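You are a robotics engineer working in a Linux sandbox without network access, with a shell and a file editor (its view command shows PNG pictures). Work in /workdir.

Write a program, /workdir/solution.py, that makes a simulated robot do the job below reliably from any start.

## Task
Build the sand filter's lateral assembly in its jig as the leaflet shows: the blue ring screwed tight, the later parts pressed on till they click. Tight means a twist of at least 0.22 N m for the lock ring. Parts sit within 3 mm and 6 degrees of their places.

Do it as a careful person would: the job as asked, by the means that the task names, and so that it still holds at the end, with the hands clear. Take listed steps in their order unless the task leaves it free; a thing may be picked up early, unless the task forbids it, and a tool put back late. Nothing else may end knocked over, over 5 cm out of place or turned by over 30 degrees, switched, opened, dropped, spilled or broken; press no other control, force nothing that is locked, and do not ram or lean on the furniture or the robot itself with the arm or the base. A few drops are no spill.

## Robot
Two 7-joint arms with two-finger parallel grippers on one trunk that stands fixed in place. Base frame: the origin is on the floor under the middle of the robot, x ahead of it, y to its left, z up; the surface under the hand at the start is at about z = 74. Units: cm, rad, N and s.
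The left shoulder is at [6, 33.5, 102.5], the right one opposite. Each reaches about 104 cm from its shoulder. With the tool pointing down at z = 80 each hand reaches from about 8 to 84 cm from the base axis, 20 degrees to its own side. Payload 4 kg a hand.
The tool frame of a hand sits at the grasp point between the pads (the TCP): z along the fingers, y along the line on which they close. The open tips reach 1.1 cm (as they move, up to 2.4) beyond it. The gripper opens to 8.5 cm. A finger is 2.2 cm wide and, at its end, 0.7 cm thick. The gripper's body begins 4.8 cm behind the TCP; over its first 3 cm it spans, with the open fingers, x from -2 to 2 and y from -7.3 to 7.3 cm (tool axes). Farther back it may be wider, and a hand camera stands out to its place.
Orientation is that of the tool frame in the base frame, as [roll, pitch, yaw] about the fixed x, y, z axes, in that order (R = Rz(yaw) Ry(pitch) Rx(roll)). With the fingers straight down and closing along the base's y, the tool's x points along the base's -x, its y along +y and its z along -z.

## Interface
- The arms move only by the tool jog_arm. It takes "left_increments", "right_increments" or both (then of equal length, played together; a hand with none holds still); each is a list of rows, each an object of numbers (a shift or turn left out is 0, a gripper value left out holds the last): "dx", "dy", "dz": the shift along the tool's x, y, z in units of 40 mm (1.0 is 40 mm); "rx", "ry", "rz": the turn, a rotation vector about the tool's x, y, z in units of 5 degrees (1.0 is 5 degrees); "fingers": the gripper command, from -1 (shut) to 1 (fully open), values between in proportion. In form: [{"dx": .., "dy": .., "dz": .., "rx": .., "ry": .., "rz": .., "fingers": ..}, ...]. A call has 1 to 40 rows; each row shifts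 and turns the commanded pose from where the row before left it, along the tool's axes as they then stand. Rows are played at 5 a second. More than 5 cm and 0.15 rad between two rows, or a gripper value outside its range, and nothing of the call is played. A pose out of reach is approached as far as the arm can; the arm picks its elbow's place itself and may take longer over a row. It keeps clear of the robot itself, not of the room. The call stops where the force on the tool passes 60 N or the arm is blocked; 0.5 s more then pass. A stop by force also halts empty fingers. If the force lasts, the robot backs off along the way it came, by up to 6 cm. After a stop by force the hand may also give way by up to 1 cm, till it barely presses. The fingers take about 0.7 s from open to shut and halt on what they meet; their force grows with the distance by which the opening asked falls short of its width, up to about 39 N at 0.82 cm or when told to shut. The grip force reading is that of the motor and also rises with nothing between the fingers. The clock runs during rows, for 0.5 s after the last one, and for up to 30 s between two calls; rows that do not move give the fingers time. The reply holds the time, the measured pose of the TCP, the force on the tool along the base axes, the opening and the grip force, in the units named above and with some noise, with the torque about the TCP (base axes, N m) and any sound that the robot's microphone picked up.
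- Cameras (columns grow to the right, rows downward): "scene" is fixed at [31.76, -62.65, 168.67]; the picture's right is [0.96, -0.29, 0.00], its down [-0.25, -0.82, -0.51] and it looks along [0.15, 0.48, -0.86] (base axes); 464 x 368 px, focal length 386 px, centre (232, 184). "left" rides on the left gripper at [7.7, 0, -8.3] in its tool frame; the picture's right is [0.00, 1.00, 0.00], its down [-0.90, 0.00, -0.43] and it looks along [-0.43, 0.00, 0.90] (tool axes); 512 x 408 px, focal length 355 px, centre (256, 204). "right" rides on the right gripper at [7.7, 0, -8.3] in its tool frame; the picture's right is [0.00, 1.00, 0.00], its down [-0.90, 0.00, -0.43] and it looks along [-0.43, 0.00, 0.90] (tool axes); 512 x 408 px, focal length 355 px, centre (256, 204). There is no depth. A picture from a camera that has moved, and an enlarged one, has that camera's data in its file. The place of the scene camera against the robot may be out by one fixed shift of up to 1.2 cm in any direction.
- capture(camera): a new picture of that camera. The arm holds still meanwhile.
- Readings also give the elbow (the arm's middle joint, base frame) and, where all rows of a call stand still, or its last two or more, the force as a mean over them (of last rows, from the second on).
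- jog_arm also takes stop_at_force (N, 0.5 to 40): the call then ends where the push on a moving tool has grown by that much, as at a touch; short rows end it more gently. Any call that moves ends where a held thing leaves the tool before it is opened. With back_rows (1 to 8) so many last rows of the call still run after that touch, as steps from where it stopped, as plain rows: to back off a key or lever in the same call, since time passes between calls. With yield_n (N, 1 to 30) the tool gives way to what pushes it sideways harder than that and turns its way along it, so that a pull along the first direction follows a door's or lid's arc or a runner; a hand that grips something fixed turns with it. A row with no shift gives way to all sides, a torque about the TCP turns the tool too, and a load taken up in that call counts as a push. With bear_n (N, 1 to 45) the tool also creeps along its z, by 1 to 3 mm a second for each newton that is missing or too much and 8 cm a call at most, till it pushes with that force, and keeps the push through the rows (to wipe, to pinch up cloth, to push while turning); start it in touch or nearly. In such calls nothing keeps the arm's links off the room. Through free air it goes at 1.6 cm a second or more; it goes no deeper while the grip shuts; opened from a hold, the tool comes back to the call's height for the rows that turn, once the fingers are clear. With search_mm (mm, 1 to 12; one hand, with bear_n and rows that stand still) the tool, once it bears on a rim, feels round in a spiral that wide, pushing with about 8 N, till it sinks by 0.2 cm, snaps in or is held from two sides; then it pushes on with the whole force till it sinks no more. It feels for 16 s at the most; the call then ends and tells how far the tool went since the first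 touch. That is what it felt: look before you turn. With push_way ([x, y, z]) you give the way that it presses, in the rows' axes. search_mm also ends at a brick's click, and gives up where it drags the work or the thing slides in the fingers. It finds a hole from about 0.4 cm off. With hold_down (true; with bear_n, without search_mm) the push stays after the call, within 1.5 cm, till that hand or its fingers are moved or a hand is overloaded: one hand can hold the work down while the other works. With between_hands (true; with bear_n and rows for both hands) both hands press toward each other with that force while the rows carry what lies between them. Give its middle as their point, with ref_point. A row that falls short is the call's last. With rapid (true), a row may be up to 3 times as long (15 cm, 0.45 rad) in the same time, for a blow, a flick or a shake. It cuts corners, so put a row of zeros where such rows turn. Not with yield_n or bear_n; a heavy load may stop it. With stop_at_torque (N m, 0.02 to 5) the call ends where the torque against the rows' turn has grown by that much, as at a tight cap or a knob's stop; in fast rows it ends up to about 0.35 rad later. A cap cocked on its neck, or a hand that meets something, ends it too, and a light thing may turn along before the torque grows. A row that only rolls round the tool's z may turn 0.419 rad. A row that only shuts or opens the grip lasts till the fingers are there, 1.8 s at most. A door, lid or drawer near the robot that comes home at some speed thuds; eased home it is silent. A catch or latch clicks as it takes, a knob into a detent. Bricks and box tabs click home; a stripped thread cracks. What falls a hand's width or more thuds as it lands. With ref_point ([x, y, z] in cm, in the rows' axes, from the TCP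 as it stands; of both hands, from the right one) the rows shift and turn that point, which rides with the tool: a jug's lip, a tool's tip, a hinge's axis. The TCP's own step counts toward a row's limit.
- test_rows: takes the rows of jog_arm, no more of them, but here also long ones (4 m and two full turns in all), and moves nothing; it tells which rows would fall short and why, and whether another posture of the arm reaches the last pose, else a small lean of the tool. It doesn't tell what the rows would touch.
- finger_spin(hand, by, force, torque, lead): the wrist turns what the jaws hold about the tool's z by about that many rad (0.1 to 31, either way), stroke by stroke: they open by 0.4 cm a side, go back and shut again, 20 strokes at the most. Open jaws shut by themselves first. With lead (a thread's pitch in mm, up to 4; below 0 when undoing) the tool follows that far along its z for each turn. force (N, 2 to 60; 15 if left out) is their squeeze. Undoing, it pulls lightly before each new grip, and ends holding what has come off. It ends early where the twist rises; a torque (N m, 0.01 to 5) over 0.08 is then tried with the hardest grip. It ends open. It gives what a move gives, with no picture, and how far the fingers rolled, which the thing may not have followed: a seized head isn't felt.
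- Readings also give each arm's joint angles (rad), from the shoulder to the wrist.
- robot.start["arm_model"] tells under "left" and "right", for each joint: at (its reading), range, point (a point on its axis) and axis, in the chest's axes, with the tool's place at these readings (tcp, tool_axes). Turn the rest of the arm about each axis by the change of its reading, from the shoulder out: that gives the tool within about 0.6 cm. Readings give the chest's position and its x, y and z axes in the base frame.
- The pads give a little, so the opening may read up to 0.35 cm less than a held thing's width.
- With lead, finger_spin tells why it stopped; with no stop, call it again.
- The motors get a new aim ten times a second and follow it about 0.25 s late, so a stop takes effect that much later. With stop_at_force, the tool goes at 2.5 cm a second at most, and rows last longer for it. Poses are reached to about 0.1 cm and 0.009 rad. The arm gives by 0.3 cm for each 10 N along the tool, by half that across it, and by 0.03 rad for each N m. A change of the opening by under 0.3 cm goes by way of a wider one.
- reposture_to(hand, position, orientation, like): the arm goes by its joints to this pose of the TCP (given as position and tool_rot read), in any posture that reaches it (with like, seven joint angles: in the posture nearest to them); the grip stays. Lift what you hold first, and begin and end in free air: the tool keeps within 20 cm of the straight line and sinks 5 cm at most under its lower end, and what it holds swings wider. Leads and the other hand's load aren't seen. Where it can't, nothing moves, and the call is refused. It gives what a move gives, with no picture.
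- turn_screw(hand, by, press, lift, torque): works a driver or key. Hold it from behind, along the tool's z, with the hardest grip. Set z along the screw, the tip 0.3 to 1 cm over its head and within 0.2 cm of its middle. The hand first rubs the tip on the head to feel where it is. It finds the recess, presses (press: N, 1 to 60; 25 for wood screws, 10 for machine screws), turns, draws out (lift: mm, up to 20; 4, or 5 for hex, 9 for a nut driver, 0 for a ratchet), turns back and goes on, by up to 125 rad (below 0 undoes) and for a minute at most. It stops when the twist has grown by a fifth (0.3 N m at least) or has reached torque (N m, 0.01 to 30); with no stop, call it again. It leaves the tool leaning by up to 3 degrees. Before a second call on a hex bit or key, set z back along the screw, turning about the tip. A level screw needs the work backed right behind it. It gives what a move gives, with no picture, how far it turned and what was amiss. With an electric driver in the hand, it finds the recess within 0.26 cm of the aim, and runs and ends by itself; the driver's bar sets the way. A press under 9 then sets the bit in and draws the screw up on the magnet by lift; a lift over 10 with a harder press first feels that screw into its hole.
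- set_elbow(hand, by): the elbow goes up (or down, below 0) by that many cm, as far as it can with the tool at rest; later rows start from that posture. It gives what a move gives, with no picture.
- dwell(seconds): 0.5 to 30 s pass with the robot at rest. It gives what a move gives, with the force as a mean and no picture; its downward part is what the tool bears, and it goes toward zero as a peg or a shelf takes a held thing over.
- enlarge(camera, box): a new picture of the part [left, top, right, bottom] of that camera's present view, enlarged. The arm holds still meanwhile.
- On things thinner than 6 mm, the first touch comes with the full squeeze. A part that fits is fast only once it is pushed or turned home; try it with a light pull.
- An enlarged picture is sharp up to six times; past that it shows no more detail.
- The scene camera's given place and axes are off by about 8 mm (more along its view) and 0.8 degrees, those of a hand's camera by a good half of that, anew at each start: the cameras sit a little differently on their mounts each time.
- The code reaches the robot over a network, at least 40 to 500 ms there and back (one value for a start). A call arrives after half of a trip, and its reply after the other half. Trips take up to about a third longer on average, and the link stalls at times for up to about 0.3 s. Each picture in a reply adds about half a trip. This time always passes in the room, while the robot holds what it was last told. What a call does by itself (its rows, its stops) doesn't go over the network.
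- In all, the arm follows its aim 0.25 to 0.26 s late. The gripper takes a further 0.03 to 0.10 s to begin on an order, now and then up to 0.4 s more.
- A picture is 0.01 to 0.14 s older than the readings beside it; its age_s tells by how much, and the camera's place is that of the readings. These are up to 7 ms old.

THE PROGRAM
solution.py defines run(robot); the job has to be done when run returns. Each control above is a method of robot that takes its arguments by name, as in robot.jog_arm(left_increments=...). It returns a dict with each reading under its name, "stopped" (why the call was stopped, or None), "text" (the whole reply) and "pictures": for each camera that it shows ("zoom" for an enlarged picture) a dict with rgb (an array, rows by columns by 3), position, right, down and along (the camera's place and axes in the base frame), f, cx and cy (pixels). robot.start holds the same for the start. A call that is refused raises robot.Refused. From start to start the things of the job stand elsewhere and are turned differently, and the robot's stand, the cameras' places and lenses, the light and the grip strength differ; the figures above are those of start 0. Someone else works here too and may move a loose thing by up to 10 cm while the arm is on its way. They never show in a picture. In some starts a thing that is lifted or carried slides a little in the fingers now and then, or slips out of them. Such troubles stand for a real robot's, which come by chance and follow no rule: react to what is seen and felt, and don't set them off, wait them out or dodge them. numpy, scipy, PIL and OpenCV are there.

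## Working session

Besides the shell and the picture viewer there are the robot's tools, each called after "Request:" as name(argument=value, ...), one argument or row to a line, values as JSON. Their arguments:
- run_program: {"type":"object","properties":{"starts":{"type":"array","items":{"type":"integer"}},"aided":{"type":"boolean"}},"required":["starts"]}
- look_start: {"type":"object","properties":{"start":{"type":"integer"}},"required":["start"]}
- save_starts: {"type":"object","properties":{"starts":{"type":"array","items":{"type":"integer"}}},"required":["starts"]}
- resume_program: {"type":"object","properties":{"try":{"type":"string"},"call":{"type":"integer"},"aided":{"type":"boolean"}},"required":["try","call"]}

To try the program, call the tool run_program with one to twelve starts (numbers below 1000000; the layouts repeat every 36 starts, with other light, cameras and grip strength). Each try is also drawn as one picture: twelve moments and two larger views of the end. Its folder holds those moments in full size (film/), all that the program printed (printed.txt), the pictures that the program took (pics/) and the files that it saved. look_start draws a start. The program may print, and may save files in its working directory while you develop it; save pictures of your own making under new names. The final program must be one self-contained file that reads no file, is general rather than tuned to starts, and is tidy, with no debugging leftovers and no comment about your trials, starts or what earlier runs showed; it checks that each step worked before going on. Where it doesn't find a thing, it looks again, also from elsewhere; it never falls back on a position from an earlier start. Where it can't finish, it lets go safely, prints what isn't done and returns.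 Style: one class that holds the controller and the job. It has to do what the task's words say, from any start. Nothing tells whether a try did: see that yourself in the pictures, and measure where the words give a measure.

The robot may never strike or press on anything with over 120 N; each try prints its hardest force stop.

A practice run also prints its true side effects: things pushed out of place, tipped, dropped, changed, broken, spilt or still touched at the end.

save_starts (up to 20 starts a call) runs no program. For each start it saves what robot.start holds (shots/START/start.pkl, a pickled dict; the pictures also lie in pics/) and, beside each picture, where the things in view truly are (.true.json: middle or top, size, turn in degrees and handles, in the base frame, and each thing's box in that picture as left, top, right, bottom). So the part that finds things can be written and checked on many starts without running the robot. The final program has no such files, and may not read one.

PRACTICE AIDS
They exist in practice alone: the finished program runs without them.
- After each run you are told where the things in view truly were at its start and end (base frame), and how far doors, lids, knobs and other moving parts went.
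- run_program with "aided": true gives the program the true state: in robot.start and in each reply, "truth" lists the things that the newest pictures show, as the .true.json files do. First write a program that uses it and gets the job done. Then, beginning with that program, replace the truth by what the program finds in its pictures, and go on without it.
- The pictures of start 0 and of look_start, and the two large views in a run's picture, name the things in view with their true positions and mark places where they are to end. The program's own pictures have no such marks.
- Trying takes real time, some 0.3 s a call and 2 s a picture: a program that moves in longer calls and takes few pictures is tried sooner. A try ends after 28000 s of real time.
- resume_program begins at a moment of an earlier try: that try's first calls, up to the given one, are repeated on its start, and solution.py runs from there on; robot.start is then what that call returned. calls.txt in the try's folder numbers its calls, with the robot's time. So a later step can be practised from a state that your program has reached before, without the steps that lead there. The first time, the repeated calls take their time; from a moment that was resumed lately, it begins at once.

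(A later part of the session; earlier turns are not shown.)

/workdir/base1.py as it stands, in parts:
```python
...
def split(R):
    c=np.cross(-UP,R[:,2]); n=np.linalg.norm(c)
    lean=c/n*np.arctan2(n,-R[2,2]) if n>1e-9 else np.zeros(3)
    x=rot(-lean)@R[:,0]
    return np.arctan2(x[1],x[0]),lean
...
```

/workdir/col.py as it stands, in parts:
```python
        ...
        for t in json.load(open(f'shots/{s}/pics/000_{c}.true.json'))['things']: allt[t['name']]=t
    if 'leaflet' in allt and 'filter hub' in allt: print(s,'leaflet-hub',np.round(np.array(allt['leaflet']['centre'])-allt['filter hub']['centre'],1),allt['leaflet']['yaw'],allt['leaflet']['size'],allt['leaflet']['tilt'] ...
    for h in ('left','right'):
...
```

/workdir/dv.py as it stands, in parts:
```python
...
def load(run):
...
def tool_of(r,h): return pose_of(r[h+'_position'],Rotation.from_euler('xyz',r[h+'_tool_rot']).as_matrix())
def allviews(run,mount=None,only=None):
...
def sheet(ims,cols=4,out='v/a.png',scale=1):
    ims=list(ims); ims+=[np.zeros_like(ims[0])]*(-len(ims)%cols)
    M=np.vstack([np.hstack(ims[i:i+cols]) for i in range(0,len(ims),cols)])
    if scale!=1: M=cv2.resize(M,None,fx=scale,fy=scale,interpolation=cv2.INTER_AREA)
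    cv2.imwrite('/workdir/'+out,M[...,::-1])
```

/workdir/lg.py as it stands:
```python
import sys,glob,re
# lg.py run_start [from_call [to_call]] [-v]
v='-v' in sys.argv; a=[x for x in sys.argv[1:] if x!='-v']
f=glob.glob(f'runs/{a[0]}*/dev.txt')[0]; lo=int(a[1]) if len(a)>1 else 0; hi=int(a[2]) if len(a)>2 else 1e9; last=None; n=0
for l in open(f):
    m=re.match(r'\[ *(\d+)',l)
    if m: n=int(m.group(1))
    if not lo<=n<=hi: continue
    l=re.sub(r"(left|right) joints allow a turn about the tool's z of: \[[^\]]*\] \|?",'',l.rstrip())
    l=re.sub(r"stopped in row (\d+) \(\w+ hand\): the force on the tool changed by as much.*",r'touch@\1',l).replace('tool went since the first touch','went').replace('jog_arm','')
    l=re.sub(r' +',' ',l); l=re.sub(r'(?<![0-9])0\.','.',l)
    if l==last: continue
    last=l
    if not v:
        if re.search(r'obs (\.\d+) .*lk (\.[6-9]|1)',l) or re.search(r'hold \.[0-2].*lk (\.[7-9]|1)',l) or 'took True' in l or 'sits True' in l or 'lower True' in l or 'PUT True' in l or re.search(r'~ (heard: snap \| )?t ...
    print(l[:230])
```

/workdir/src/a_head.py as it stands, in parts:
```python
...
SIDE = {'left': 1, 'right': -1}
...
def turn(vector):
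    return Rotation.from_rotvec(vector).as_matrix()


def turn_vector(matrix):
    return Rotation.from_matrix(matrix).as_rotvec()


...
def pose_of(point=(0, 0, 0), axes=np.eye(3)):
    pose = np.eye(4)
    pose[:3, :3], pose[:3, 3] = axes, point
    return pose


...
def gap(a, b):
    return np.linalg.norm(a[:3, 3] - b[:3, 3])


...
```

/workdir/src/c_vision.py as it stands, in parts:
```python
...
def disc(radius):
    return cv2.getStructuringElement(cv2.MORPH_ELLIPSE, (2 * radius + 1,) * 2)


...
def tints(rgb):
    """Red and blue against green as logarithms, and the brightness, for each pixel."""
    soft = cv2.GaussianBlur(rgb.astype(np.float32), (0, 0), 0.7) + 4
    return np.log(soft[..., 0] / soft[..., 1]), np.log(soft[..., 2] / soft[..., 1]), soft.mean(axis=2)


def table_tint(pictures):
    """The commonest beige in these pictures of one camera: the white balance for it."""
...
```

View /workdir/runs/018_start9/film.png

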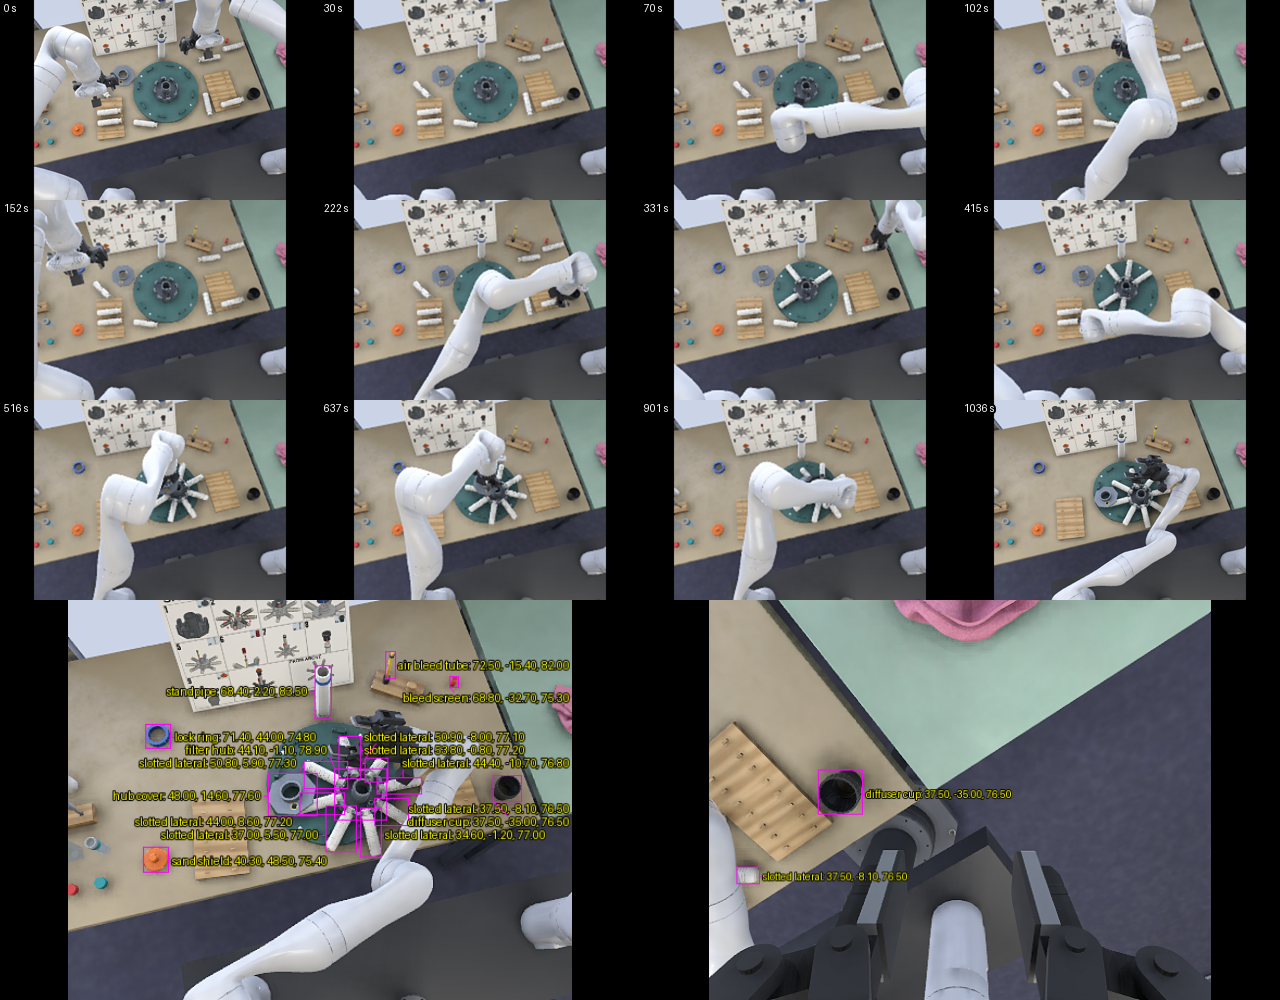

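```bash
cd /workdir && cat > t12.py <<'EOF'
from dv import *
for run in sys.argv[1:]:
    d,L=load(run); last=None; out=[]
    for n,name,kw,r in L:
        for t in r.get('truth') or []:
            if t['name']=='filter hub':
                c=(tuple(np.round(t['centre'],1)),round(t.get('turn',t.get('turned',0)) or 0))
                if last is None or np.linalg.norm(np.subtract(c[0],last[0]))>0.15 or abs(c[1]-last[1])>1: out.append((n,c)); last=c
    print(run,out)
print([t for t in L[0][3]['truth']][:1])
EOF
python3 t12.py 018_start{1,2,4,5,7,9,14} | sed 's/np.float64//g' | cut -c1-900; python3 - <<'EOF'
from dv import *
V=allviews('018_start9',only=set(range(176,199)))
print([v.n for v in V]); sheet([v.rgb for v in V][:9],3,scale=0.8)
EOF
```

```text
018_start1 [(1, (((54.5), (4.5), (78.5)), 0)), (192, (((54.5), (-0.9), (79.0)), 0)), (203, (((55.3), (-0.7), (79.0)), 0)), (242, (((54.0), (-3.0), (79.0)), 0)), (262, (((53.9), (-3.3), (78.9)), 0)), (263, (((54.0), (-3.1), (79.0)), 0)), (282, (((54.0), (-3.3), (79.0)), 0)), (283, (((54.0), (-3.1), (79.0)), 0)), (302, (((54.0), (-3.3), (78.9)), 0)), (303, (((54.1), (-3.2), (79.0)), 0)), (321, (((53.8), (-3.1), (79.0)), 0)), (339, (((54.1), (-3.3), (79.0)), 0))]
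018_start2 [(0, (((59.5), (-5.5), (78.5)), 0))]
018_start4 [(0, (((44.5), (-0.5), (78.5)), 0)), (253, (((43.6), (-2.7), (79.0)), 0)), (269, (((43.5), (-2.5), (79.0)), 0)), (297, (((43.8), (-2.8), (79.0)), 0)), (302, (((44.0), (-3.0), (79.0)), 0)), (359, (((44.3), (-3.1), (79.0)), 0)), (399, (((44.1), (-3.1), (79.0)), 0)), (422, (((43.9), (-3.1), (79.0)), 0)), (464, (((43.7), (-3.2), (79.0)), 0)), (497, (((44.0), (-3.1), (79.0)), 0))]
018_start5 [(0, (((49.5), (-0.5), (78.5)), 0)), (189, (((45.6), (-6.5), (79.0)), 0)), (369, (((45.2), (-6.3), (79.0)), 0)), (403, (((44.7), (-6.3), (79.0)), 0))]
018_start7 [(19, (((49.5), (-5.5), (78.5)), 0)), (210, (((47.4), (-11.7), (79.0)), 0)), (216, (((47.1), (-12.1), (79.0)), 0)), (223, (((47.0), (-12.2), (78.9)), 0)), (230, (((47.1), (-12.4), (78.9)), 0)), (253, (((46.7), (-12.3), (79.0)), 0)), (294, (((46.7), (-12.1), (79.0)), 0)), (295, (((46.7), (-12.3), (78.9)), 0)), (305, (((46.7), (-12.1), (79.0)), 0)), (313, (((46.5), (-11.6), (79.0)), 0)), (315, (((46.2), (-11.7), (79.0)), 0)), (317, (((46.2), (-11.4), (79.0)), 0)), (319, (((46.1), (-11.6), (79.0)), 0))]
018_start9 [(0, (((49.5), (4.5), (78.5)), 0)), (190, (((47.3), (-0.4), (79.0)), 0)), (196, (((47.1), (-0.1), (79.0)), 0)), (203, (((46.6), (0.1), (79.0)), 0)), (210, (((46.6), (0.3), (79.0)), 0)), (234, (((46.8), (0.2), (79.0)), 0)), (248, (((47.3), (-1.0), (79.0)), 0)), (269, (((46.7), (-1.6), (79.0)), 0)), (276, (((46.6), (-1.8), (79.0)), 0)), (326, (((46.5), (-2.0), (79.0)), 0)), (367, (((44.1), (-1.1), (78.9)), 0))]
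018_start14 [(19, (((54.5), (-5.5), (78.5)), 0)), (211, (((53.7), (-7.5), (79.0)), 0)), (222, (((53.8), (-7.7), (79.0)), 0)), (227, (((54.0), (-8.1), (79.0)), 0))]
[{'name': 'slotted lateral', 'centre': [39.5, 7.8, 75.2], 'size': [10.9, 2.6, 2.6], 'yaw': -153.0, 'tilt': 1, 'foot_top_z': [73.9, 76.6]}]
[178, 183, 185, 187, 191, 193, 198]
```

View /workdir/v/a.png

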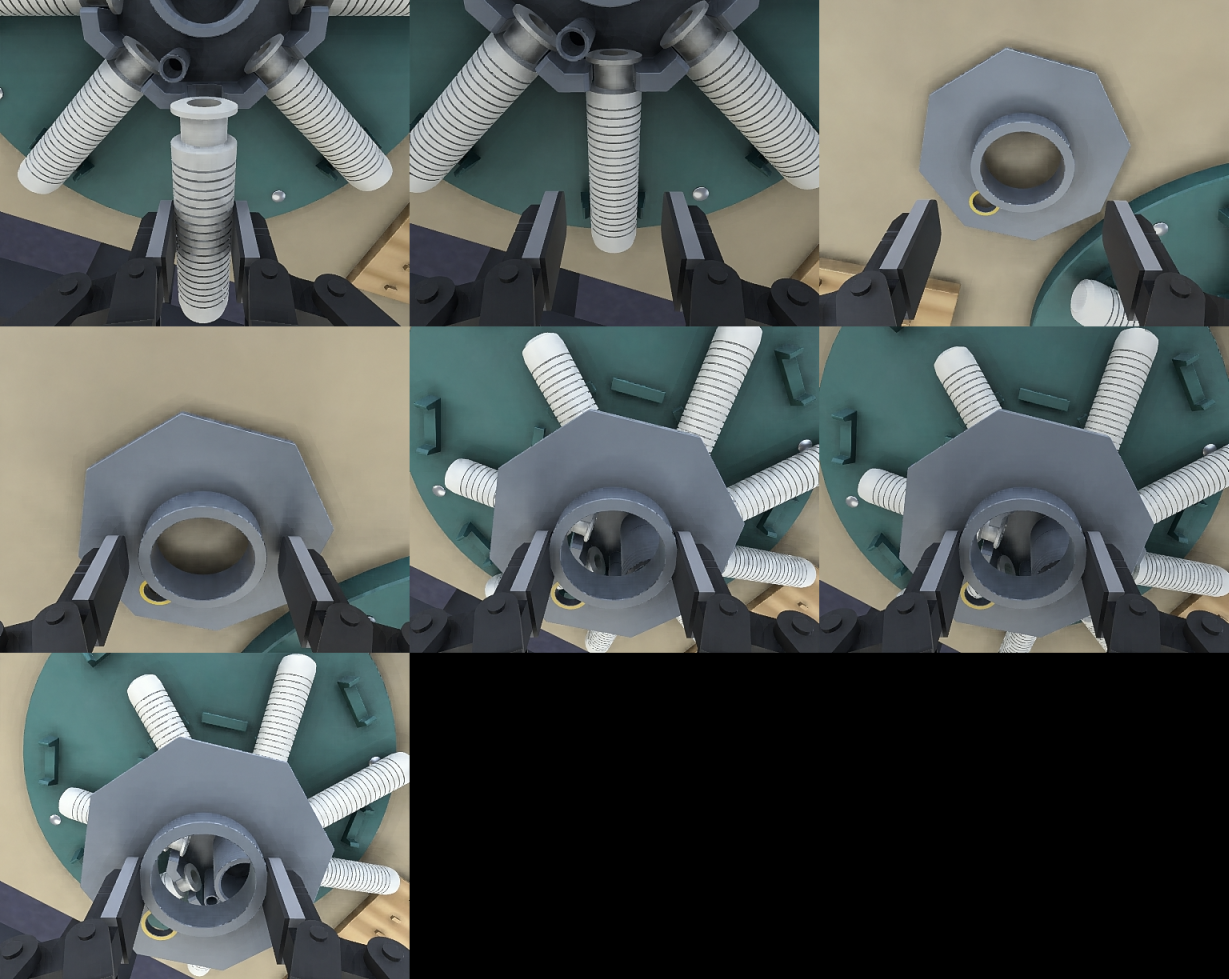

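```bash
cd /workdir && cat > t13.py <<'EOF'
from dv import *
def path(run,n):
    d,L=load(run); prev=[e for e in L if e[0]<n and 'left_position' in e[3]][-1][3]; e=[e for e in L if e[0]==n][0]
    for h in SIDE:
        rows=e[2].get(h+'_increments')
        if not rows: continue
        T=tool_of(prev,h); out=[T]
        for r in rows:
            T=T@pose_of(np.array([r['dx'],r['dy'],r['dz']])*4,turn(np.radians(np.array([r['rx'],r['ry'],r['rz']])*5))); out.append(T)
        return out,e[3]
if __name__=='__main__':
  for n in sys.argv[2:]:
    P,r=path(sys.argv[1],int(n)); print(n,' '.join('(%.1f,%.1f,%.1f)'%tuple(p[:3,3]) for p in P)); print(r['text'][-200:])
EOF
python3 t13.py 018_start9 190
```

```text
190 (62.2,23.1,79.8) (62.2,23.1,81.8) (62.2,23.1,81.8) (60.1,20.0,82.8) (57.9,16.9,83.3) (55.8,13.8,83.3) (53.7,10.7,83.6) (51.5,7.5,86.0) (49.4,4.4,87.1) (49.4,4.4,87.1) (49.4,4.4,87.1) (49.4,4.4,87.1)
ght_elbow: [12.84, -36.6, 143.81]
left joints allow a turn about the tool's z of: [5.061, -2.618]
chest position: [-0.01, -0.01, 102.49]
chest axes: [[1.0, 0.0, 0.0], [0.0, 1.0, 0.0], [0.0, 0.0, 1.0]]
```

```bash
cd /workdir && python3 lg.py 018_start4 0 255 | cut -c1-200; echo; python3 lg.py 018_start15 | cut -c1-200
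```

```text
[ 0 0] SURVEY
[ 30 76] cal right True (44.55,-.52,78.51) -179.89 (-.16,.43,.84)
[ 43 114] cal left True (44.50,-.48,78.50) -179.98 (.32,.12,.65)
[ 47 125] inspect sand shield True was .75 (42.57,45.66,75.46) (-.00,.01,1.00) lk .96 err(-.03,-.04,.06)
[ 51 139] inspect diffuser cup True was .61 (35.94,-38.91,76.49) (-.00,-.00,1.00) lk .85 .05 err(.04,-.01,-.01)
[ 52 152] UNTANGLE [1.192, .761, -.808, .906, 1.052, 1.407, -.646] .03, .01] | right_gripper_width: 8.51 | right_grasp_force: .1 | right_joint angles: [-.483, .185, .178, 1.335, -.033, 1.625, .054] | 
[ 54 154] UNTANGLE [1.192, .761, -.806, .906, 1.052, 1.407, -.646] .02, .02] | right_gripper_width: 8.51 | right_grasp_force: .0 | right_joint angles: [-.483, .185, .178, 1.335, -.033, 1.625, .054] | 
[ 55 154] TRAVEL SHORT (23.14,-33.98,109.89) (55.74,14.41,118.56) [1.192, .761, -.806, .906, 1.052, 1.407, -.646]
[ 57 156] UNTANGLE [1.192, .761, -.806, .902, 1.052, 1.408, -.642] .03, .0] | right_gripper_width: 8.51 | right_grasp_force: .1 | right_joint angles: [-.483, .185, .178, 1.335, -.033, 1.625, .054] | r
[ 59 158] UNTANGLE [1.192, .761, -.806, .902, 1.052, 1.408, -.642] .0, .01] | right_gripper_width: 8.51 | right_grasp_force: .0 | right_joint angles: [-.483, .185, .178, 1.335, -.033, 1.625, .054] | r
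[ 60 159] TRAVEL SHORT (23.14,-34.00,110.00) (44.39,-3.45,118.55) [1.192, .761, -.806, .902, 1.052, 1.408, -.642]
[ 61 159] inspect standpipe False was .83 (55.26,2.19,84.65) (-.00,.00,1.00) lk .00 .00 err(.06,-.01,-.05)
[ 62 160] UNTANGLE [1.192, .761, -.806, .902, 1.052, 1.408, -.642] 02, -.02] | right_gripper_width: 8.51 | right_grasp_force: .0 | right_joint angles: [-.483, .185, .178, 1.335, -.033, 1.625, .054] | 
[ 64 162] UNTANGLE [1.192, .761, -.806, .902, 1.052, 1.408, -.642] 02, -.01] | right_gripper_width: 8.51 | right_grasp_force: .1 | right_joint angles: [-.483, .185, .178, 1.335, -.033, 1.625, .054] | 
[ 65 163] TRAVEL SHORT (23.14,-34.00,110.00) (55.74,14.42,118.56) [1.192, .761, -.806, .902, 1.052, 1.408, -.642]
[ 67 164] UNTANGLE [1.192, .761, -.806, .902, 1.052, 1.408, -.642] .02, .01] | right_gripper_width: 8.51 | right_grasp_force: .0 | right_joint angles: [-.483, .185, .178, 1.335, -.033, 1.625, .054] | 
[ 69 166] UNTANGLE [1.192, .761, -.806, .902, 1.052, 1.408, -.642] .02, .0] | right_gripper_width: 8.51 | right_grasp_force: .1 | right_joint angles: [-.483, .185, .178, 1.335, -.033, 1.625, .054] | r
[ 70 167] TRAVEL SHORT (23.14,-34.00,110.00) (44.39,-3.44,118.55) [1.192, .761, -.806, .902, 1.052, 1.408, -.642]
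[ 71 167] inspect standpipe False was .81 (55.26,2.19,84.65) (-.00,-.00,1.00) lk .00 .00 err(.06,-.01,-.05)
[ 75 177] inspect standpipe False was .34 (71.56,17.70,74.57) (.09,-1.00,.01) lk .28 .27 err(16.36,15.50,-10.13)
[ 79 184] inspect standpipe False was .27 (73.51,-2.83,74.78) (.09,-1.00,.01) lk .24 .23 err(18.31,-5.03,-9.92)
[ 83 191] inspect standpipe False was .22 (72.23,10.77,74.62) (-.09,1.00,-.00) lk .26 .26 err(17.03,8.57,-10.08)
[ 87 198] inspect standpipe False was .22 (73.76,-5.14,74.76) (.09,-1.00,.00) lk .27 .27 err(18.56,-7.34,-9.94)
[ 92 213] inspect bleed screen True was .81 (46.17,-35.89,75.33) (-.00,.00,1.00) lk .93 err(.07,-.09,.03)
[ 96 222] inspect air bleed tube True was .59 (55.69,-23.91,82.20) (.00,.00,1.00) lk .71 .60 .45 err(-.01,-.01,.20)
[101 233] inspect lock ring True was .85 (53.30,40.66,74.77) (-.01,.01,1.00) lk .97 err(-.00,.06,-.03)
[105 242] inspect hub cover True was .78 (59.04,26.33,74.93) (.01,.00,1.00) lk .87 .77 .76 err(.04,.03,.03)
[105 242] stock shie(43,46,75.5) cup(36,-39,76.5) scre(46,-36,75.3) tube(56,-24,82.2) ring(53,41,74.8) cove(59,26,74.9) late(29,-15,75.6) late(61,-14,75.2) late(35,27,76.2) late(47,-24,76.2) late(66,-
[105 242] TAKE lateral left (28.90,-15.05,75.59) cost 1.0 tilt 4/0 -> (3.72,-8.99,-1.35)
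[111 282] took False w 3.93
[111 282] TAKE lateral left (44.88,25.14,76.14) cost 1.2 tilt 1/0 -> (3.72,8.99,-1.35)
[126 317] TAKE lateral left (35.20,26.87,76.22) cost 1.4 tilt 8/0 -> (-3.72,-8.99,-1.35)
[139 349] TAKE lateral right (28.84,-14.98,75.74) cost 1.7 tilt 9/0 -> (3.72,-8.99,-1.35)
[146 377] took False w 3.86
[146 377] TAKE lateral right (66.07,-31.71,75.30) cost 1.1 tilt 1/0 -> (-3.72,8.99,-1.35)
[161 409] TAKE lateral right (61.09,-14.45,75.24) cost 1.2 tilt 1/0 -> (-8.99,-3.72,-1.35)
[172 434] ~ search the right went: [-.05, .07, .01] | stopped in row 2 (right hand): it sank and bears again, or is held from two sides; the commanded pose is now the measured one
[175 454] TAKE lateral right (28.38,31.91,76.04) cost 1.7 tilt 1/0 -> (3.72,-8.99,-1.35)
[190 483] TAKE lateral left (46.72,-24.31,76.15) cost 2.1 tilt 8/0 -> (-8.99,3.72,-1.35)
[196 511] took False w 3.92
[196 511] TAKE lateral left (28.88,-14.91,75.72) cost 2.2 tilt 5/0 -> (8.99,-3.72,-1.35)
[209 538] TAKE lateral left (46.65,-24.26,76.15) cost 2.6 tilt 16/15 -> (-8.99,3.72,-1.35)
[224 568] TAKE lateral right (36.41,18.51,75.22) cost 4.4 tilt 15/17 -> (8.99,3.72,-1.35)
[239 613] TAKE hub cover left (59.04,26.33,74.93) cost .7 tilt 1/0 -> (.00,.00,1.20)
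[246 636] took False w 6.75
[246 636] TAKE hub cover left (59.05,26.37,74.76) cost .3 tilt 0/0 -> (.00,.00,1.20)
[254 656] hold .64 (-.09,-.09,1.81) (.10,-.01,-.99) lk .88 err(-.04,.07,-.05)

[ 0 0] SURVEY
[ 30 81] cal right True (54.46,4.53,78.56) 179.95 (.13,-.26,.04)
[ 43 122] cal left True (54.44,4.60,78.48) -179.91 (-.40,-.03,.15)
[ 47 133] inspect sand shield False was .80 (49.33,43.95,73.95) (-.00,-.01,-1.00) lk .51 .51 .51 err(-.07,.05,-1.45)
[ 52 158] inspect diffuser cup True was .78 (51.98,-36.29,76.55) (-.00,-.00,1.00) lk .91 .05 err(-.12,.01,.05)
[ 56 172] inspect bleed screen True was .78 (79.39,-28.56,75.39) (.00,-.00,1.00) lk .92 err(-.11,.04,.09)
[ 60 183] inspect air bleed tube True was .71 (71.37,-16.56,82.13) (-.01,.04,1.00) lk .78 .67 .57 err(-.03,-.16,.13)
[ 65 198] inspect hub cover True was .82 (70.76,23.46,74.94) (-.00,-.00,1.00) lk .91 .79 .79 err(-.04,.06,.04)
[ 65 198] stock cup(52,-36,76.5) stan(76,-12,75.8) scre(79,-29,75.4) tube(71,-17,82.1) ring(81,42,74.7) cove(71,23,74.9) late(61,53,75.1) late(50,31,76.1) late(41,17,75.3) late(49,-21,76.2) late(38,38
[ 65 198] TAKE lateral left (37.93,-3.13,75.44) cost 2.0 tilt 15/15 -> (8.99,-3.72,-1.35)
[ 67 227] obs None (37.93,-3.13,75.44) lk .28 err(1.43,3.57,.24)
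[ 67 227] FIND_AGAIN lateral (37.93,-3.13,75.44)
[ 75 248] inspect sand shield False was .63 (49.03,44.01,74.83) (.72,.04,-.69) lk .25 .20 .19 err(-.37,.11,-.57)
[ 75 248] stock cup(52,-36,76.5) stan(76,-12,75.8) scre(79,-29,75.4) tube(71,-17,82.1) ring(81,42,74.7) cove(71,23,74.9) late(61,53,75.1) late(50,31,76.1) late(41,17,75.3) late(49,-21,76.2) late(38,38
[ 75 248] took False w 8.52
[ 75 248] TAKE lateral left (36.49,-6.68,75.26) cost 1.0 tilt 0/0 -> (3.72,-8.99,-1.35)
[ 88 291] TAKE lateral left (61.44,53.14,75.12) cost 1.2 tilt 0/0 -> (8.99,-3.72,-1.35)
[103 328] TAKE lateral left (49.79,31.00,76.13) cost 1.1 tilt 1/0 -> (-8.99,3.72,-1.35)
[116 359] TAKE lateral left (37.90,37.77,76.07) cost 1.3 tilt 9/0 -> (-8.99,-3.72,-1.35)
[133 398] TAKE lateral left (49.12,-20.56,76.22) cost 1.2 tilt 8/0 -> (3.72,8.99,-1.35)
[146 430] TAKE lateral left (37.22,-23.45,75.37) cost 1.4 tilt 8/0 -> (-3.72,8.99,-1.35)
[161 462] TAKE lateral right (58.17,-23.78,76.23) cost 1.6 tilt 1/0 -> (8.99,3.72,-1.35)
[179 507] TAKE lateral right (40.64,17.27,75.28) cost 3.0 tilt 15/7 -> (-3.72,-8.99,-1.35)
[192 535] TAKE hub cover left (70.76,23.46,74.94) cost 2.5 tilt 0/0 -> (.00,.00,1.20)
[208 579] TAKE lock ring left (80.99,42.05,74.69) cost 1.4 tilt 19/20 -> (.00,.00,3.80)
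[226 617] ~ finger_spin fingers rolled: 7.994 | strokes: 4
[227 652] ~ finger_spin fingers rolled: 7.994 | strokes: 5
[228 695] ~ finger_spin fingers rolled: 2.513 | strokes: 3 | stopped: the twist at the wrist rose to the torque asked for
[233 726] inspect lock ring True was .97 (54.45,4.60,81.42) (-.00,-.00,1.00) lk 1.00 err(-.05,.10,.02)
[233 726] TIGHTEN True
[233 726] TAKE air bleed tube right (71.37,-16.56,82.13) cost .9 tilt 8/10 -> (3.70,.00,4.90)
[244 754] hold .41 (-.61,-.00,5.80) (.20,-.01,-.98) lk .81 err(-.06,-.24,.31)
[249 761] ~ search the right went: [.05, -.06, -.26]
[249 779] lower False (.11,.02,2.64)
[251 782] hold .48 (-.81,-.05,5.57) (.23,-.00,-.97) lk .83 err(-.00,-.39,.14)
[253 784] hold 1.02 (-.41,-.10,5.75) (.14,.01,-.99) lk .83 err(-.07,.05,.12)
[262 799] TAKE bleed screen right (79.39,-28.56,75.39) cost 1.3 tilt 10/10 -> (3.70,.00,11.70)
[275 828] TAKE standpipe right (75.71,-12.48,75.82) cost 26.2 tilt 15/90 -> (.00,.00,9.20)
[281 846] took False w 4.55
[281 846] TAKE standpipe right (75.76,-12.63,75.92) cost 26.3 tilt 26/75 -> (.00,.00,9.20)
[287 861] took False w 4.55
[287 861] TAKE standpipe right (75.76,-12.42,75.82) cost 27.2 tilt 26/75 -> (.00,.00,9.20)
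[303 905] TAKE diffuser cup right (51.98,-36.29,76.55) cost .5 tilt 0/0 -> (.00,.00,19.20)
[316 939] SURVEY
[339 990] inspect sand shield True was .79 (49.31,43.96,75.41) (.00,.00,1.00) lk .97 err(-.09,.06,.01)
[339 990] stock shie(49,44,75.4)
[339 990] TAKE sand shield left (49.31,43.96,75.41) cost .5 tilt 0/0 -> (.00,.00,22.50)
[343 1004] obs None (49.26,43.92,75.30) lk .96 .00 err(-.14,.02,-.10)
[343 1004] FIND_AGAIN sand shield (49.26,43.92,75.30)
[351 1022] inspect sand shield False was .83 (49.29,43.95,74.00) (-.00,-.00,-1.00) lk .42 .42 .39 err(-.11,.05,-1.40)
[351 1022] stock
[351 1022] SURVEY
[373 1074] inspect sand shield False was .84 (49.32,44.00,74.66) (.04,-.16,.99) lk .29 .25 .24 err(-.08,.10,-.74)
[373 1074] stock
[373 1074] took False w 8.54
[373 1074] SURVEY
[395 1130] inspect sand shield True was .82 (49.31,43.96,75.41) (.00,.00,1.00) lk .81 err(-.09,.06,.01)
[395 1130] stock shie(49,44,75.4)
[395 1130] TAKE sand shield left (49.31,43.96,75.41) cost .5 tilt 0/0 -> (.00,.00,22.50)
[410 1167] obs None (54.49,4.59,101.06) lk .94 .00 err(-.01,.09,.06)
[414 1177] inspect sand shield True was .82 (54.49,4.55,101.00) (.01,.00,1.00) lk .90 err(-.01,.05,-.00)
```

```bash
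cd /workdir && python3 t13.py 018_start4 48 52 53 | cut -c1-900; python3 - <<'EOF'
from dv import *
d,L=load('018_start4')
for n,name,kw,r in L:
    if n in (52,53): print(r['text'])
EOF
python3 lg.py 018_start4 105 111 -v;python3 lg.py 018_start4 139 146 -v; python3 lg.py 018_start4 190 196 -v; python3 lg.py 018_start4 239 246 -v
```

```text
48 (40.0,33.7,109.2) (40.0,33.7,109.5) (40.0,33.7,109.5) (40.1,29.8,109.5) (40.3,25.8,109.5) (40.4,21.8,109.5) (40.6,17.8,109.5) (40.7,13.8,109.5) (40.8,9.8,109.6) (41.0,5.8,109.6) (41.1,1.8,109.6) (41.2,-2.1,109.6) (41.4,-6.1,109.6) (41.5,-10.1,109.6) (41.7,-14.1,109.6) (41.8,-18.1,109.6) (41.9,-22.1,109.6) (42.1,-26.1,109.6) (42.1,-26.1,109.6) (42.1,-26.1,109.6) (42.1,-26.1,109.6)
right_elbow: [12.6, -36.89, 143.67]
left joints allow a turn about the tool's z of: [3.316, -3.316]
chest position: [-0.0, 0.01, 102.48]
chest axes: [[1.0, 0.0, 0.0], [0.0, 1.0, 0.0], [0.0, 0.0, 1.0]]
52 (23.2,-34.0,109.4) (23.2,-33.9,111.7) (23.2,-33.9,114.0) (23.2,-33.9,116.3) (23.2,-33.9,118.6) (23.2,-33.9,118.6) (25.4,-30.7,118.6) (27.6,-27.5,118.6) (29.7,-24.3,118.6) (31.9,-21.1,118.6) (34.1,-17.8,118.6) (36.2,-14.6,118.6) (38.4,-11.4,118.6) (40.6,-8.2,118.6) (42.7,-4.9,118.6) (44.9,-1.7,118.6) (47.1,1.5,118.6) (49.2,4.7,118.6) (51.4,8.0,118.6) (53.6,11.2,118.6) (55.7,14.4,118.6) (55.7,14.4,118.6) (55.7,14.4,118.6) (55.7,14.4,118.6)
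]
right_elbow: [12.6, -36.89, 143.67]
left joints allow a turn about the tool's z of: [0.0, -2.443]
chest position: [-0.0, 0.01, 102.48]
chest axes: [[1.0, 0.0, 0.0], [0.0, 1.0, 0.0], [0.0, 0.0, 1.0]]
53 (23.1,-34.0,109.9) (23.1,-34.0,112.6) (23.1,-34.0,115.3) (23.1,-34.0,118.0)
]
right_elbow: [12.6, -36.89, 143.67]
left joints allow a turn about the tool's z of: [0.0, -2.443]
chest position: [-0.0, 0.01, 102.48]
chest axes: [[1.0, 0.0, 0.0], [0.0, 1.0, 0.0], [0.0, 0.0, 1.0]]
clock: 151.6
left_position: [23.1, -33.99, 109.87]
left_tool_rot: [-2.824, -0.49, -1.258]
left_wrist_force: [-0.9, -0.9, -0.2]
left_torque: [0.0, -0.03, -0.01]
left_gripper_width: 8.51
left_grasp_force: 0.0
left_joint angles: [1.192, 0.761, -0.808, 0.906, 1.052, 1.407, -0.646]
left_elbow: [17.3, 6.53, 133.13]
left hand out of reach, approached as far as the arm can: row 1 (row 1: the arm would meet the other arm; short by 2.0 cm and 0.0 rad)
right_position: [37.92, -55.73, 114.55]
right_tool_rot: [-3.14, 0.0, -0.604]
right_wrist_force: [-0.1, 0.6, -0.1]
right_torque: [0.01, 0.03, 0.01]
right_gripper_width: 8.51
right_grasp_force: 0.1
right_joint angles: [-0.483, 0.185, 0.178, 1.335, -0.033, 1.625, 0.054]
right_elbow: [12.6, -36.89, 143.67]
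left joints allow a turn about the tool's z of: [0.0, -2.443]
chest position: [-0.0, 0.01, 102.48]
chest axes: [[1.0, 0.0, 0.0], [0.0, 1.0, 0.0], [0.0, 0.0, 1.0]]
clock: 152.5
left_position: [23.14, -33.98, 109.9]
left_tool_rot: [-2.824, -0.492, -1.258]
left_wrist_force: [-0.2, 0.5, -0.1]
left_torque: [0.03, -0.03, -0.03]
left_gripper_width: 8.51
left_grasp_force: 0.0
left_joint angles: [1.192, 0.761, -0.806, 0.906, 1.052, 1.407, -0.646]
left_elbow: [17.3, 6.53, 133.13]
left hand out of reach, approached as far as the arm can: row 1 (row 1: the arm would meet the other arm; short by 2.8 cm and 0.0 rad)
right_position: [37.92, -55.73, 114.55]
right_tool_rot: [-3.14, 0.0, -0.604]
right_wrist_force: [0.1, 0.7, -0.4]
right_torque: [-0.01, 0.01, 0.0]
right_gripper_width: 8.51
right_grasp_force: 0.0
right_joint angles: [-0.483, 0.185, 0.178, 1.335, -0.033, 1.625, 0.054]
right_elbow: [12.6, -36.89, 143.67]
left joints allow a turn about the tool's z of: [0.0, -2.443]
chest position: [-0.0, 0.01, 102.48]
chest axes: [[1.0, 0.0, 0.0], [0.0, 1.0, 0.0], [0.0, 0.0, 1.0]]
[105 242] inspect hub cover True was .78 (59.04,26.33,74.93) (.01,.00,1.00) lk .87 .77 .76 err(.04,.03,.03)
[105 242] stock shie(43,46,75.5) cup(36,-39,76.5) scre(46,-36,75.3) tube(56,-24,82.2) ring(53,41,74.8) cove(59,26,74.9) late(29,-15,75.6) late(61,-14,75.2) late(35,27,76.2) late(47,-24,76.2) late(66,-32,75.3) late(36,19,75.2) late
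[105 242] TAKE lateral left (28.90,-15.05,75.59) cost 1.0 tilt 4/0 -> (3.72,-8.99,-1.35)
[107 275] obs .23 (28.86,-14.96,75.70) lk .96 .96 err(-.04,.04,.10)
[109 277] obs .1 (28.84,-14.98,75.74) lk .99 .99 err(-.06,.02,.14)
[111 282] took False w 3.93
[111 282] TAKE lateral left (44.88,25.14,76.14) cost 1.2 tilt 1/0 -> (3.72,8.99,-1.35)
[139 349] obs .22 (48.31,8.51,77.24) lk .96 .96 err(.01,.01,.14)
[139 349] sits True (.09,-.01,.09) 1.4
[139 349] PUT True
[139 349] TAKE lateral right (28.84,-14.98,75.74) cost 1.7 tilt 9/0 -> (3.72,-8.99,-1.35)
[142 370] obs .16 (28.89,-14.92,75.70) lk .97 .97 err(-.01,.08,.10)
[144 372] obs .03 (28.88,-14.91,75.72) lk .99 .99 err(-.02,.09,.12)
[146 377] took False w 3.86
[146 377] TAKE lateral right (66.07,-31.71,75.30) cost 1.1 tilt 1/0 -> (-3.72,8.99,-1.35)
[190 483] obs .06 (40.86,8.64,77.27) lk .97 .97 err(-.04,.14,.17)
[190 483] sits True (.08,.14,.12) .6
[190 483] PUT True
[190 483] TAKE lateral left (46.72,-24.31,76.15) cost 2.1 tilt 8/0 -> (-8.99,3.72,-1.35)
[194 506] obs .1 (46.65,-24.26,76.15) lk .99 .99 err(-.05,-.06,.05)
[196 511] took False w 3.92
[196 511] TAKE lateral left (28.88,-14.91,75.72) cost 2.2 tilt 5/0 -> (8.99,-3.72,-1.35)
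[239 613] obs .22 (35.56,-4.14,77.22) lk .76 .76 err(.06,-.04,.12)
[239 613] sits True (.04,.07,.07) 1.4
[239 613] PUT True
[239 613] TAKE hub cover left (59.04,26.33,74.93) cost .7 tilt 1/0 -> (.00,.00,1.20)
[242 628] obs .17 (59.04,26.36,74.78) lk .97 .97 err(.04,.06,-.12)
[244 630] obs .04 (59.05,26.37,74.76) lk .97 .97 err(.05,.07,-.14)
[246 636] took False w 6.75
[246 636] TAKE hub cover left (59.05,26.37,74.76) cost .3 tilt 0/0 -> (.00,.00,1.20)
```

```bash
cd /workdir && python3 - <<'EOF'
from dv import *
d,L=load('018_start15'); print({h:table_tint([L[0][3]['pictures'][h]['rgb']]) for h in SIDE})
V=allviews('018_start15',only={45,47,341,343,349,351,393,395})
print([(v.n,v.hand) for v in V])
ims=[]
for v in V:
    im=v.rgb.copy(); 
    e=cv2.morphologyEx(v.masks['orange'],cv2.MORPH_GRADIENT,disc(1)); im[e>0]=(0,255,0); ims.append(im)
    r,b,l=tints(v.rgb); m=r>0.4; print(v.n,np.median(r[m]),np.median(b[m]),np.median(l[m]),np.median(r[~m]),np.median(b[~m]),np.median(l[~m]))
sheet(ims,4,scale=0.6)
EOF
```

```text
{'left': array([ 0.07 , -0.134], dtype=float32), 'right': array([ 0.14 , -0.185], dtype=float32)}
[(45, 'left'), (47, 'left'), (341, 'left'), (343, 'left'), (349, 'left'), (351, 'left'), (393, 'left'), (395, 'left')]
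45 0.47589785 -0.5112902 170.12454 0.066449724 -0.13629746 227.44861
47 0.4757801 -0.4758008 167.24042 0.0647853 -0.1352868 209.22624
341 0.47666606 -0.5081087 170.12097 0.07206773 -0.14630592 208.59561
343 0.47842452 -0.64596283 167.8457 0.07188564 -0.14616343 226.02814
349 0.47899956 -0.5039916 169.66263 0.06609717 -0.13594751 226.04865
351 0.473887 -0.4974075 170.54909 0.06568277 -0.13535662 225.46452
393 0.47373554 -0.45903015 170.63205 0.067616254 -0.13775787 208.94006
395 0.4766417 -0.495175 170.77663 0.063991144 -0.13315937 222.58911
```

View /workdir/v/a.png

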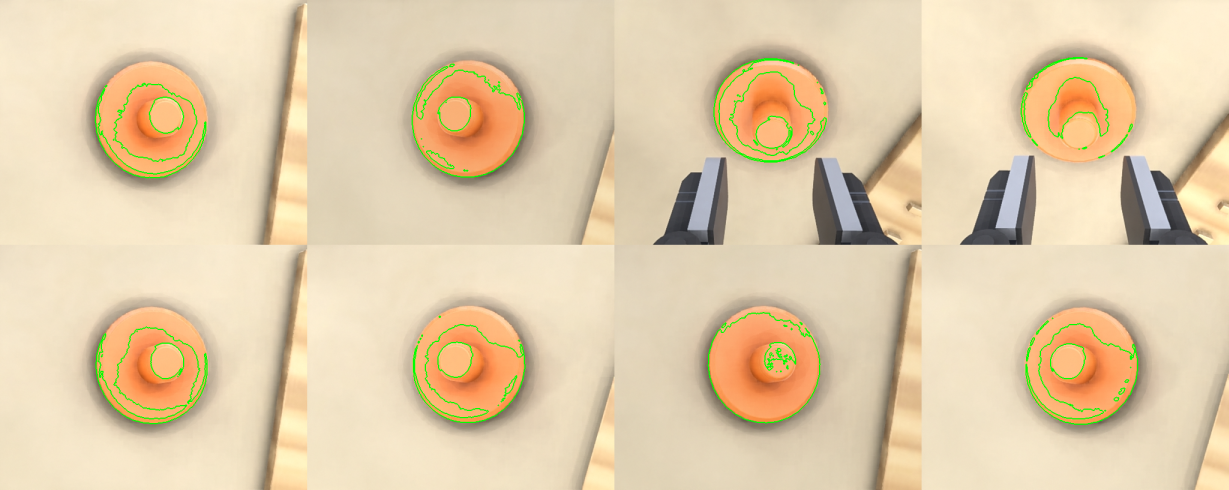

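```bash
cd /workdir && python3 - <<'EOF'
from t13 import *
d,L=load('018_start4')
for n in (110,145,195,245,124,125):
    try: P,r=path('018_start4',n)
    except Exception as e: print(n,'no'); continue
    kw=[e for e in L if e[0]==n][0][2]; h='left' if 'left_increments' in kw else 'right'
    print(n,len(P),P[0][:3,3],P[-1][:3,3],r[h+'_position'],r[h+'_wrist_force'],r['stopped'],{k:v for k,v in kw.items() if 'incr' not in k},[l for l in r['text'].split('\n') if not l.startswith(('left_','right_','chest','clock')) and 'allow a turn' not in l])
EOF
grep -c "took False" runs/018_*/dev.txt
```

```text
110 14 [ 28.82 -14.36  81.89] [ 28.825 -14.766  77.443] [28.86, -14.51, 77.32] [-0.2, 0.7, -0.2] None {'stop_at_force': 4} []
145 14 [ 29.76 -14.44  81.86] [ 29.167 -14.796  77.422] [28.98, -14.88, 77.7] [-1.1, 0.6, 0.1] None {'stop_at_force': 4} []
195 15 [ 45.79 -24.68  82.65] [ 46.438 -24.309  77.838] [46.19, -24.04, 77.49] [-0.3, 0.4, -0.3] None {'stop_at_force': 4} []
245 14 [59.17 26.29 81.1 ] [59.129 26.327 76.579] [59.02, 25.8, 76.46] [-0.7, 0.0, -0.1] None {'stop_at_force': 4} []
124 3 [40.94 -9.37 79.04] [40.94 -9.37 79.04] [40.95, -9.37, 79.04] [-0.3, 0.6, -0.6] None {} []
125 8 [40.95 -9.37 79.04] [40.952 -9.361 83.54 ] [40.89, -9.33, 83.66] [-1.0, -0.9, 0.8] None {} []
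runs/018_start1/dev.txt:0
runs/018_start10/dev.txt:1
runs/018_start11/dev.txt:2
runs/018_start14/dev.txt:0
runs/018_start15/dev.txt:4
runs/018_start17/dev.txt:0
runs/018_start2/dev.txt:0
runs/018_start4/dev.txt:4
runs/018_start5/dev.txt:0
runs/018_start7/dev.txt:8
runs/018_start8/dev.txt:2
runs/018_start9/dev.txt:5
```

```bash
cd /workdir && cat > t14.py <<'EOF'
from dv import *
def errs(run,lo=0,hi=200,show=False):
    d,L=load(run); prev=L[0][3]; E=[]
    for n,name,kw,r in L[1:]:
        if name=='jog_arm' and lo<=n<=hi:
            for h in SIDE:
                rows=kw.get(h+'_increments')
                if not rows: continue
                T=tool_of(prev,h); T0=T
                for q in rows: T=T@pose_of(np.array([q['dx'],q['dy'],q['dz']])*4,turn(np.radians(np.array([q['rx'],q['ry'],q['rz']])*5)))
                e=tool_of(r,h)[:3,3]-T[:3,3]; a=turn_vector(tool_of(r,h)[:3,:3]@T[:3,:3].T)
                if not r['stopped'] and 'bear_n' not in kw and np.linalg.norm(e)<1.5: E.append((len(rows),gap(T,T0),np.linalg.norm(e),np.linalg.norm(a),'stop_at_force' in kw))
                if show: print(n,h,len(rows),round(gap(T,T0),1),e,a,[k for k in kw if 'incr' not in k],bool(r['stopped']),round(r['clock']-prev['clock'],1))
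        if 'left_position' in r: prev=r
    return np.array(E)
if __name__=='__main__':
  for run in sys.argv[1:]:
    E=errs(run); f=E[:,4]>0; s=E[:,1]<0.01
    print(run,'force',np.percentile(E[f,2],[50,90]),np.percentile(E[f,3],[50,90]),'still',np.percentile(E[s,2],[50,90]),'other',np.percentile(E[~f&~s,2],[50,90]),np.percentile(E[~f&~s,3],[50,90]))
EOF
python3 t14.py 018_start{1,2,4,5,7,8,9,10,11,14,15,17}; python3 -c "
from t14 import *
errs('018_start4',106,126,True)"
```

```text
018_start1 force [0.113 0.164] [0.004 0.007] still [0.017 0.047] other [0.101 0.206] [0.004 0.007]
018_start2 force [0.109 0.169] [0.004 0.006] still [0.022 0.042] other [0.092 0.175] [0.004 0.008]
018_start4 force [0.251 0.378] [0.004 0.008] still [0.027 0.058] other [0.193 0.382] [0.004 0.007]
018_start5 force [0.107 0.173] [0.004 0.005] still [0.017 0.043] other [0.151 0.28 ] [0.004 0.008]
018_start7 force [0.17  0.297] [0.005 0.007] still [0.028 0.048] other [0.188 0.485] [0.003 0.007]
018_start8 force [0.186 0.247] [0.005 0.006] still [0.045 0.072] other [0.206 0.388] [0.004 0.008]
018_start9 force [0.118 0.225] [0.005 0.007] still [0.022 0.053] other [0.122 0.269] [0.004 0.007]
018_start10 force [0.143 0.228] [0.007 0.009] still [0.018 0.047] other [0.139 0.29 ] [0.004 0.008]
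018_start11 force [0.166 0.29 ] [0.003 0.005] still [0.03  0.064] other [0.138 0.244] [0.003 0.006]
018_start14 force [0.052 0.078] [0.004 0.007] still [0.022 0.06 ] other [0.097 0.174] [0.005 0.007]
018_start15 force [0.127 0.161] [0.005 0.008] still [0.01  0.052] other [0.095 0.219] [0.005 0.007]
018_start17 force [0.082 0.143] [0.006 0.008] still [0.017 0.077] other [0.105 0.205] [0.004 0.007]
106 left 34 47.1 [-0.12  -0.058  0.02 ] [0.002 0.003 0.002] [] False 32.9
108 left 2 0.2 [ 0.062 -0.014  0.022] [ 0.003 -0.002 -0.001] [] False 1.4
110 left 13 4.5 [ 0.035  0.256 -0.123] [ 0.002 -0.002 -0.   ] ['stop_at_force'] False 3.7
111 left 6 4.5 [ 0.266 -0.193  0.05 ] [ 0.    -0.     0.002] [] False 1.9
112 left 30 42.4 [-0.051 -0.029 -0.21 ] [-0.006  0.001 -0.003] [] False 11.5
114 left 2 0.2 [-0.064  0.085  0.051] [ 0.002 -0.001 -0.005] [] False 1.5
116 left 13 4.4 [ 0.087  0.023 -0.009] [-0.004  0.003  0.006] ['stop_at_force'] False 3.7
118 left 2 0.0 [ 0.01 -0.02 -0.03] [ 0.008 -0.003  0.001] [] False 1.8
119 left 7 3.0 [ 0.013  0.019 -0.12 ] [0. 0. 0.] [] False 2.1
120 left 15 35.1 [-0.068 -0.139  0.233] [-0.003  0.001 -0.006] [] False 3.9
122 left 2 0.1 [-0.137  0.041 -0.018] [-0.004  0.001  0.002] [] False 1.5
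123 left 25 5.9 [0.18  0.143 0.465] [-0.001  0.001  0.002] ['stop_at_force'] True 5.7
124 left 2 0.0 [0.01 0.   0.  ] [0. 0. 0.] [] False 1.3
125 left 7 4.5 [-0.062  0.031  0.12 ] [0. 0. 0.] [] False 2.0
```

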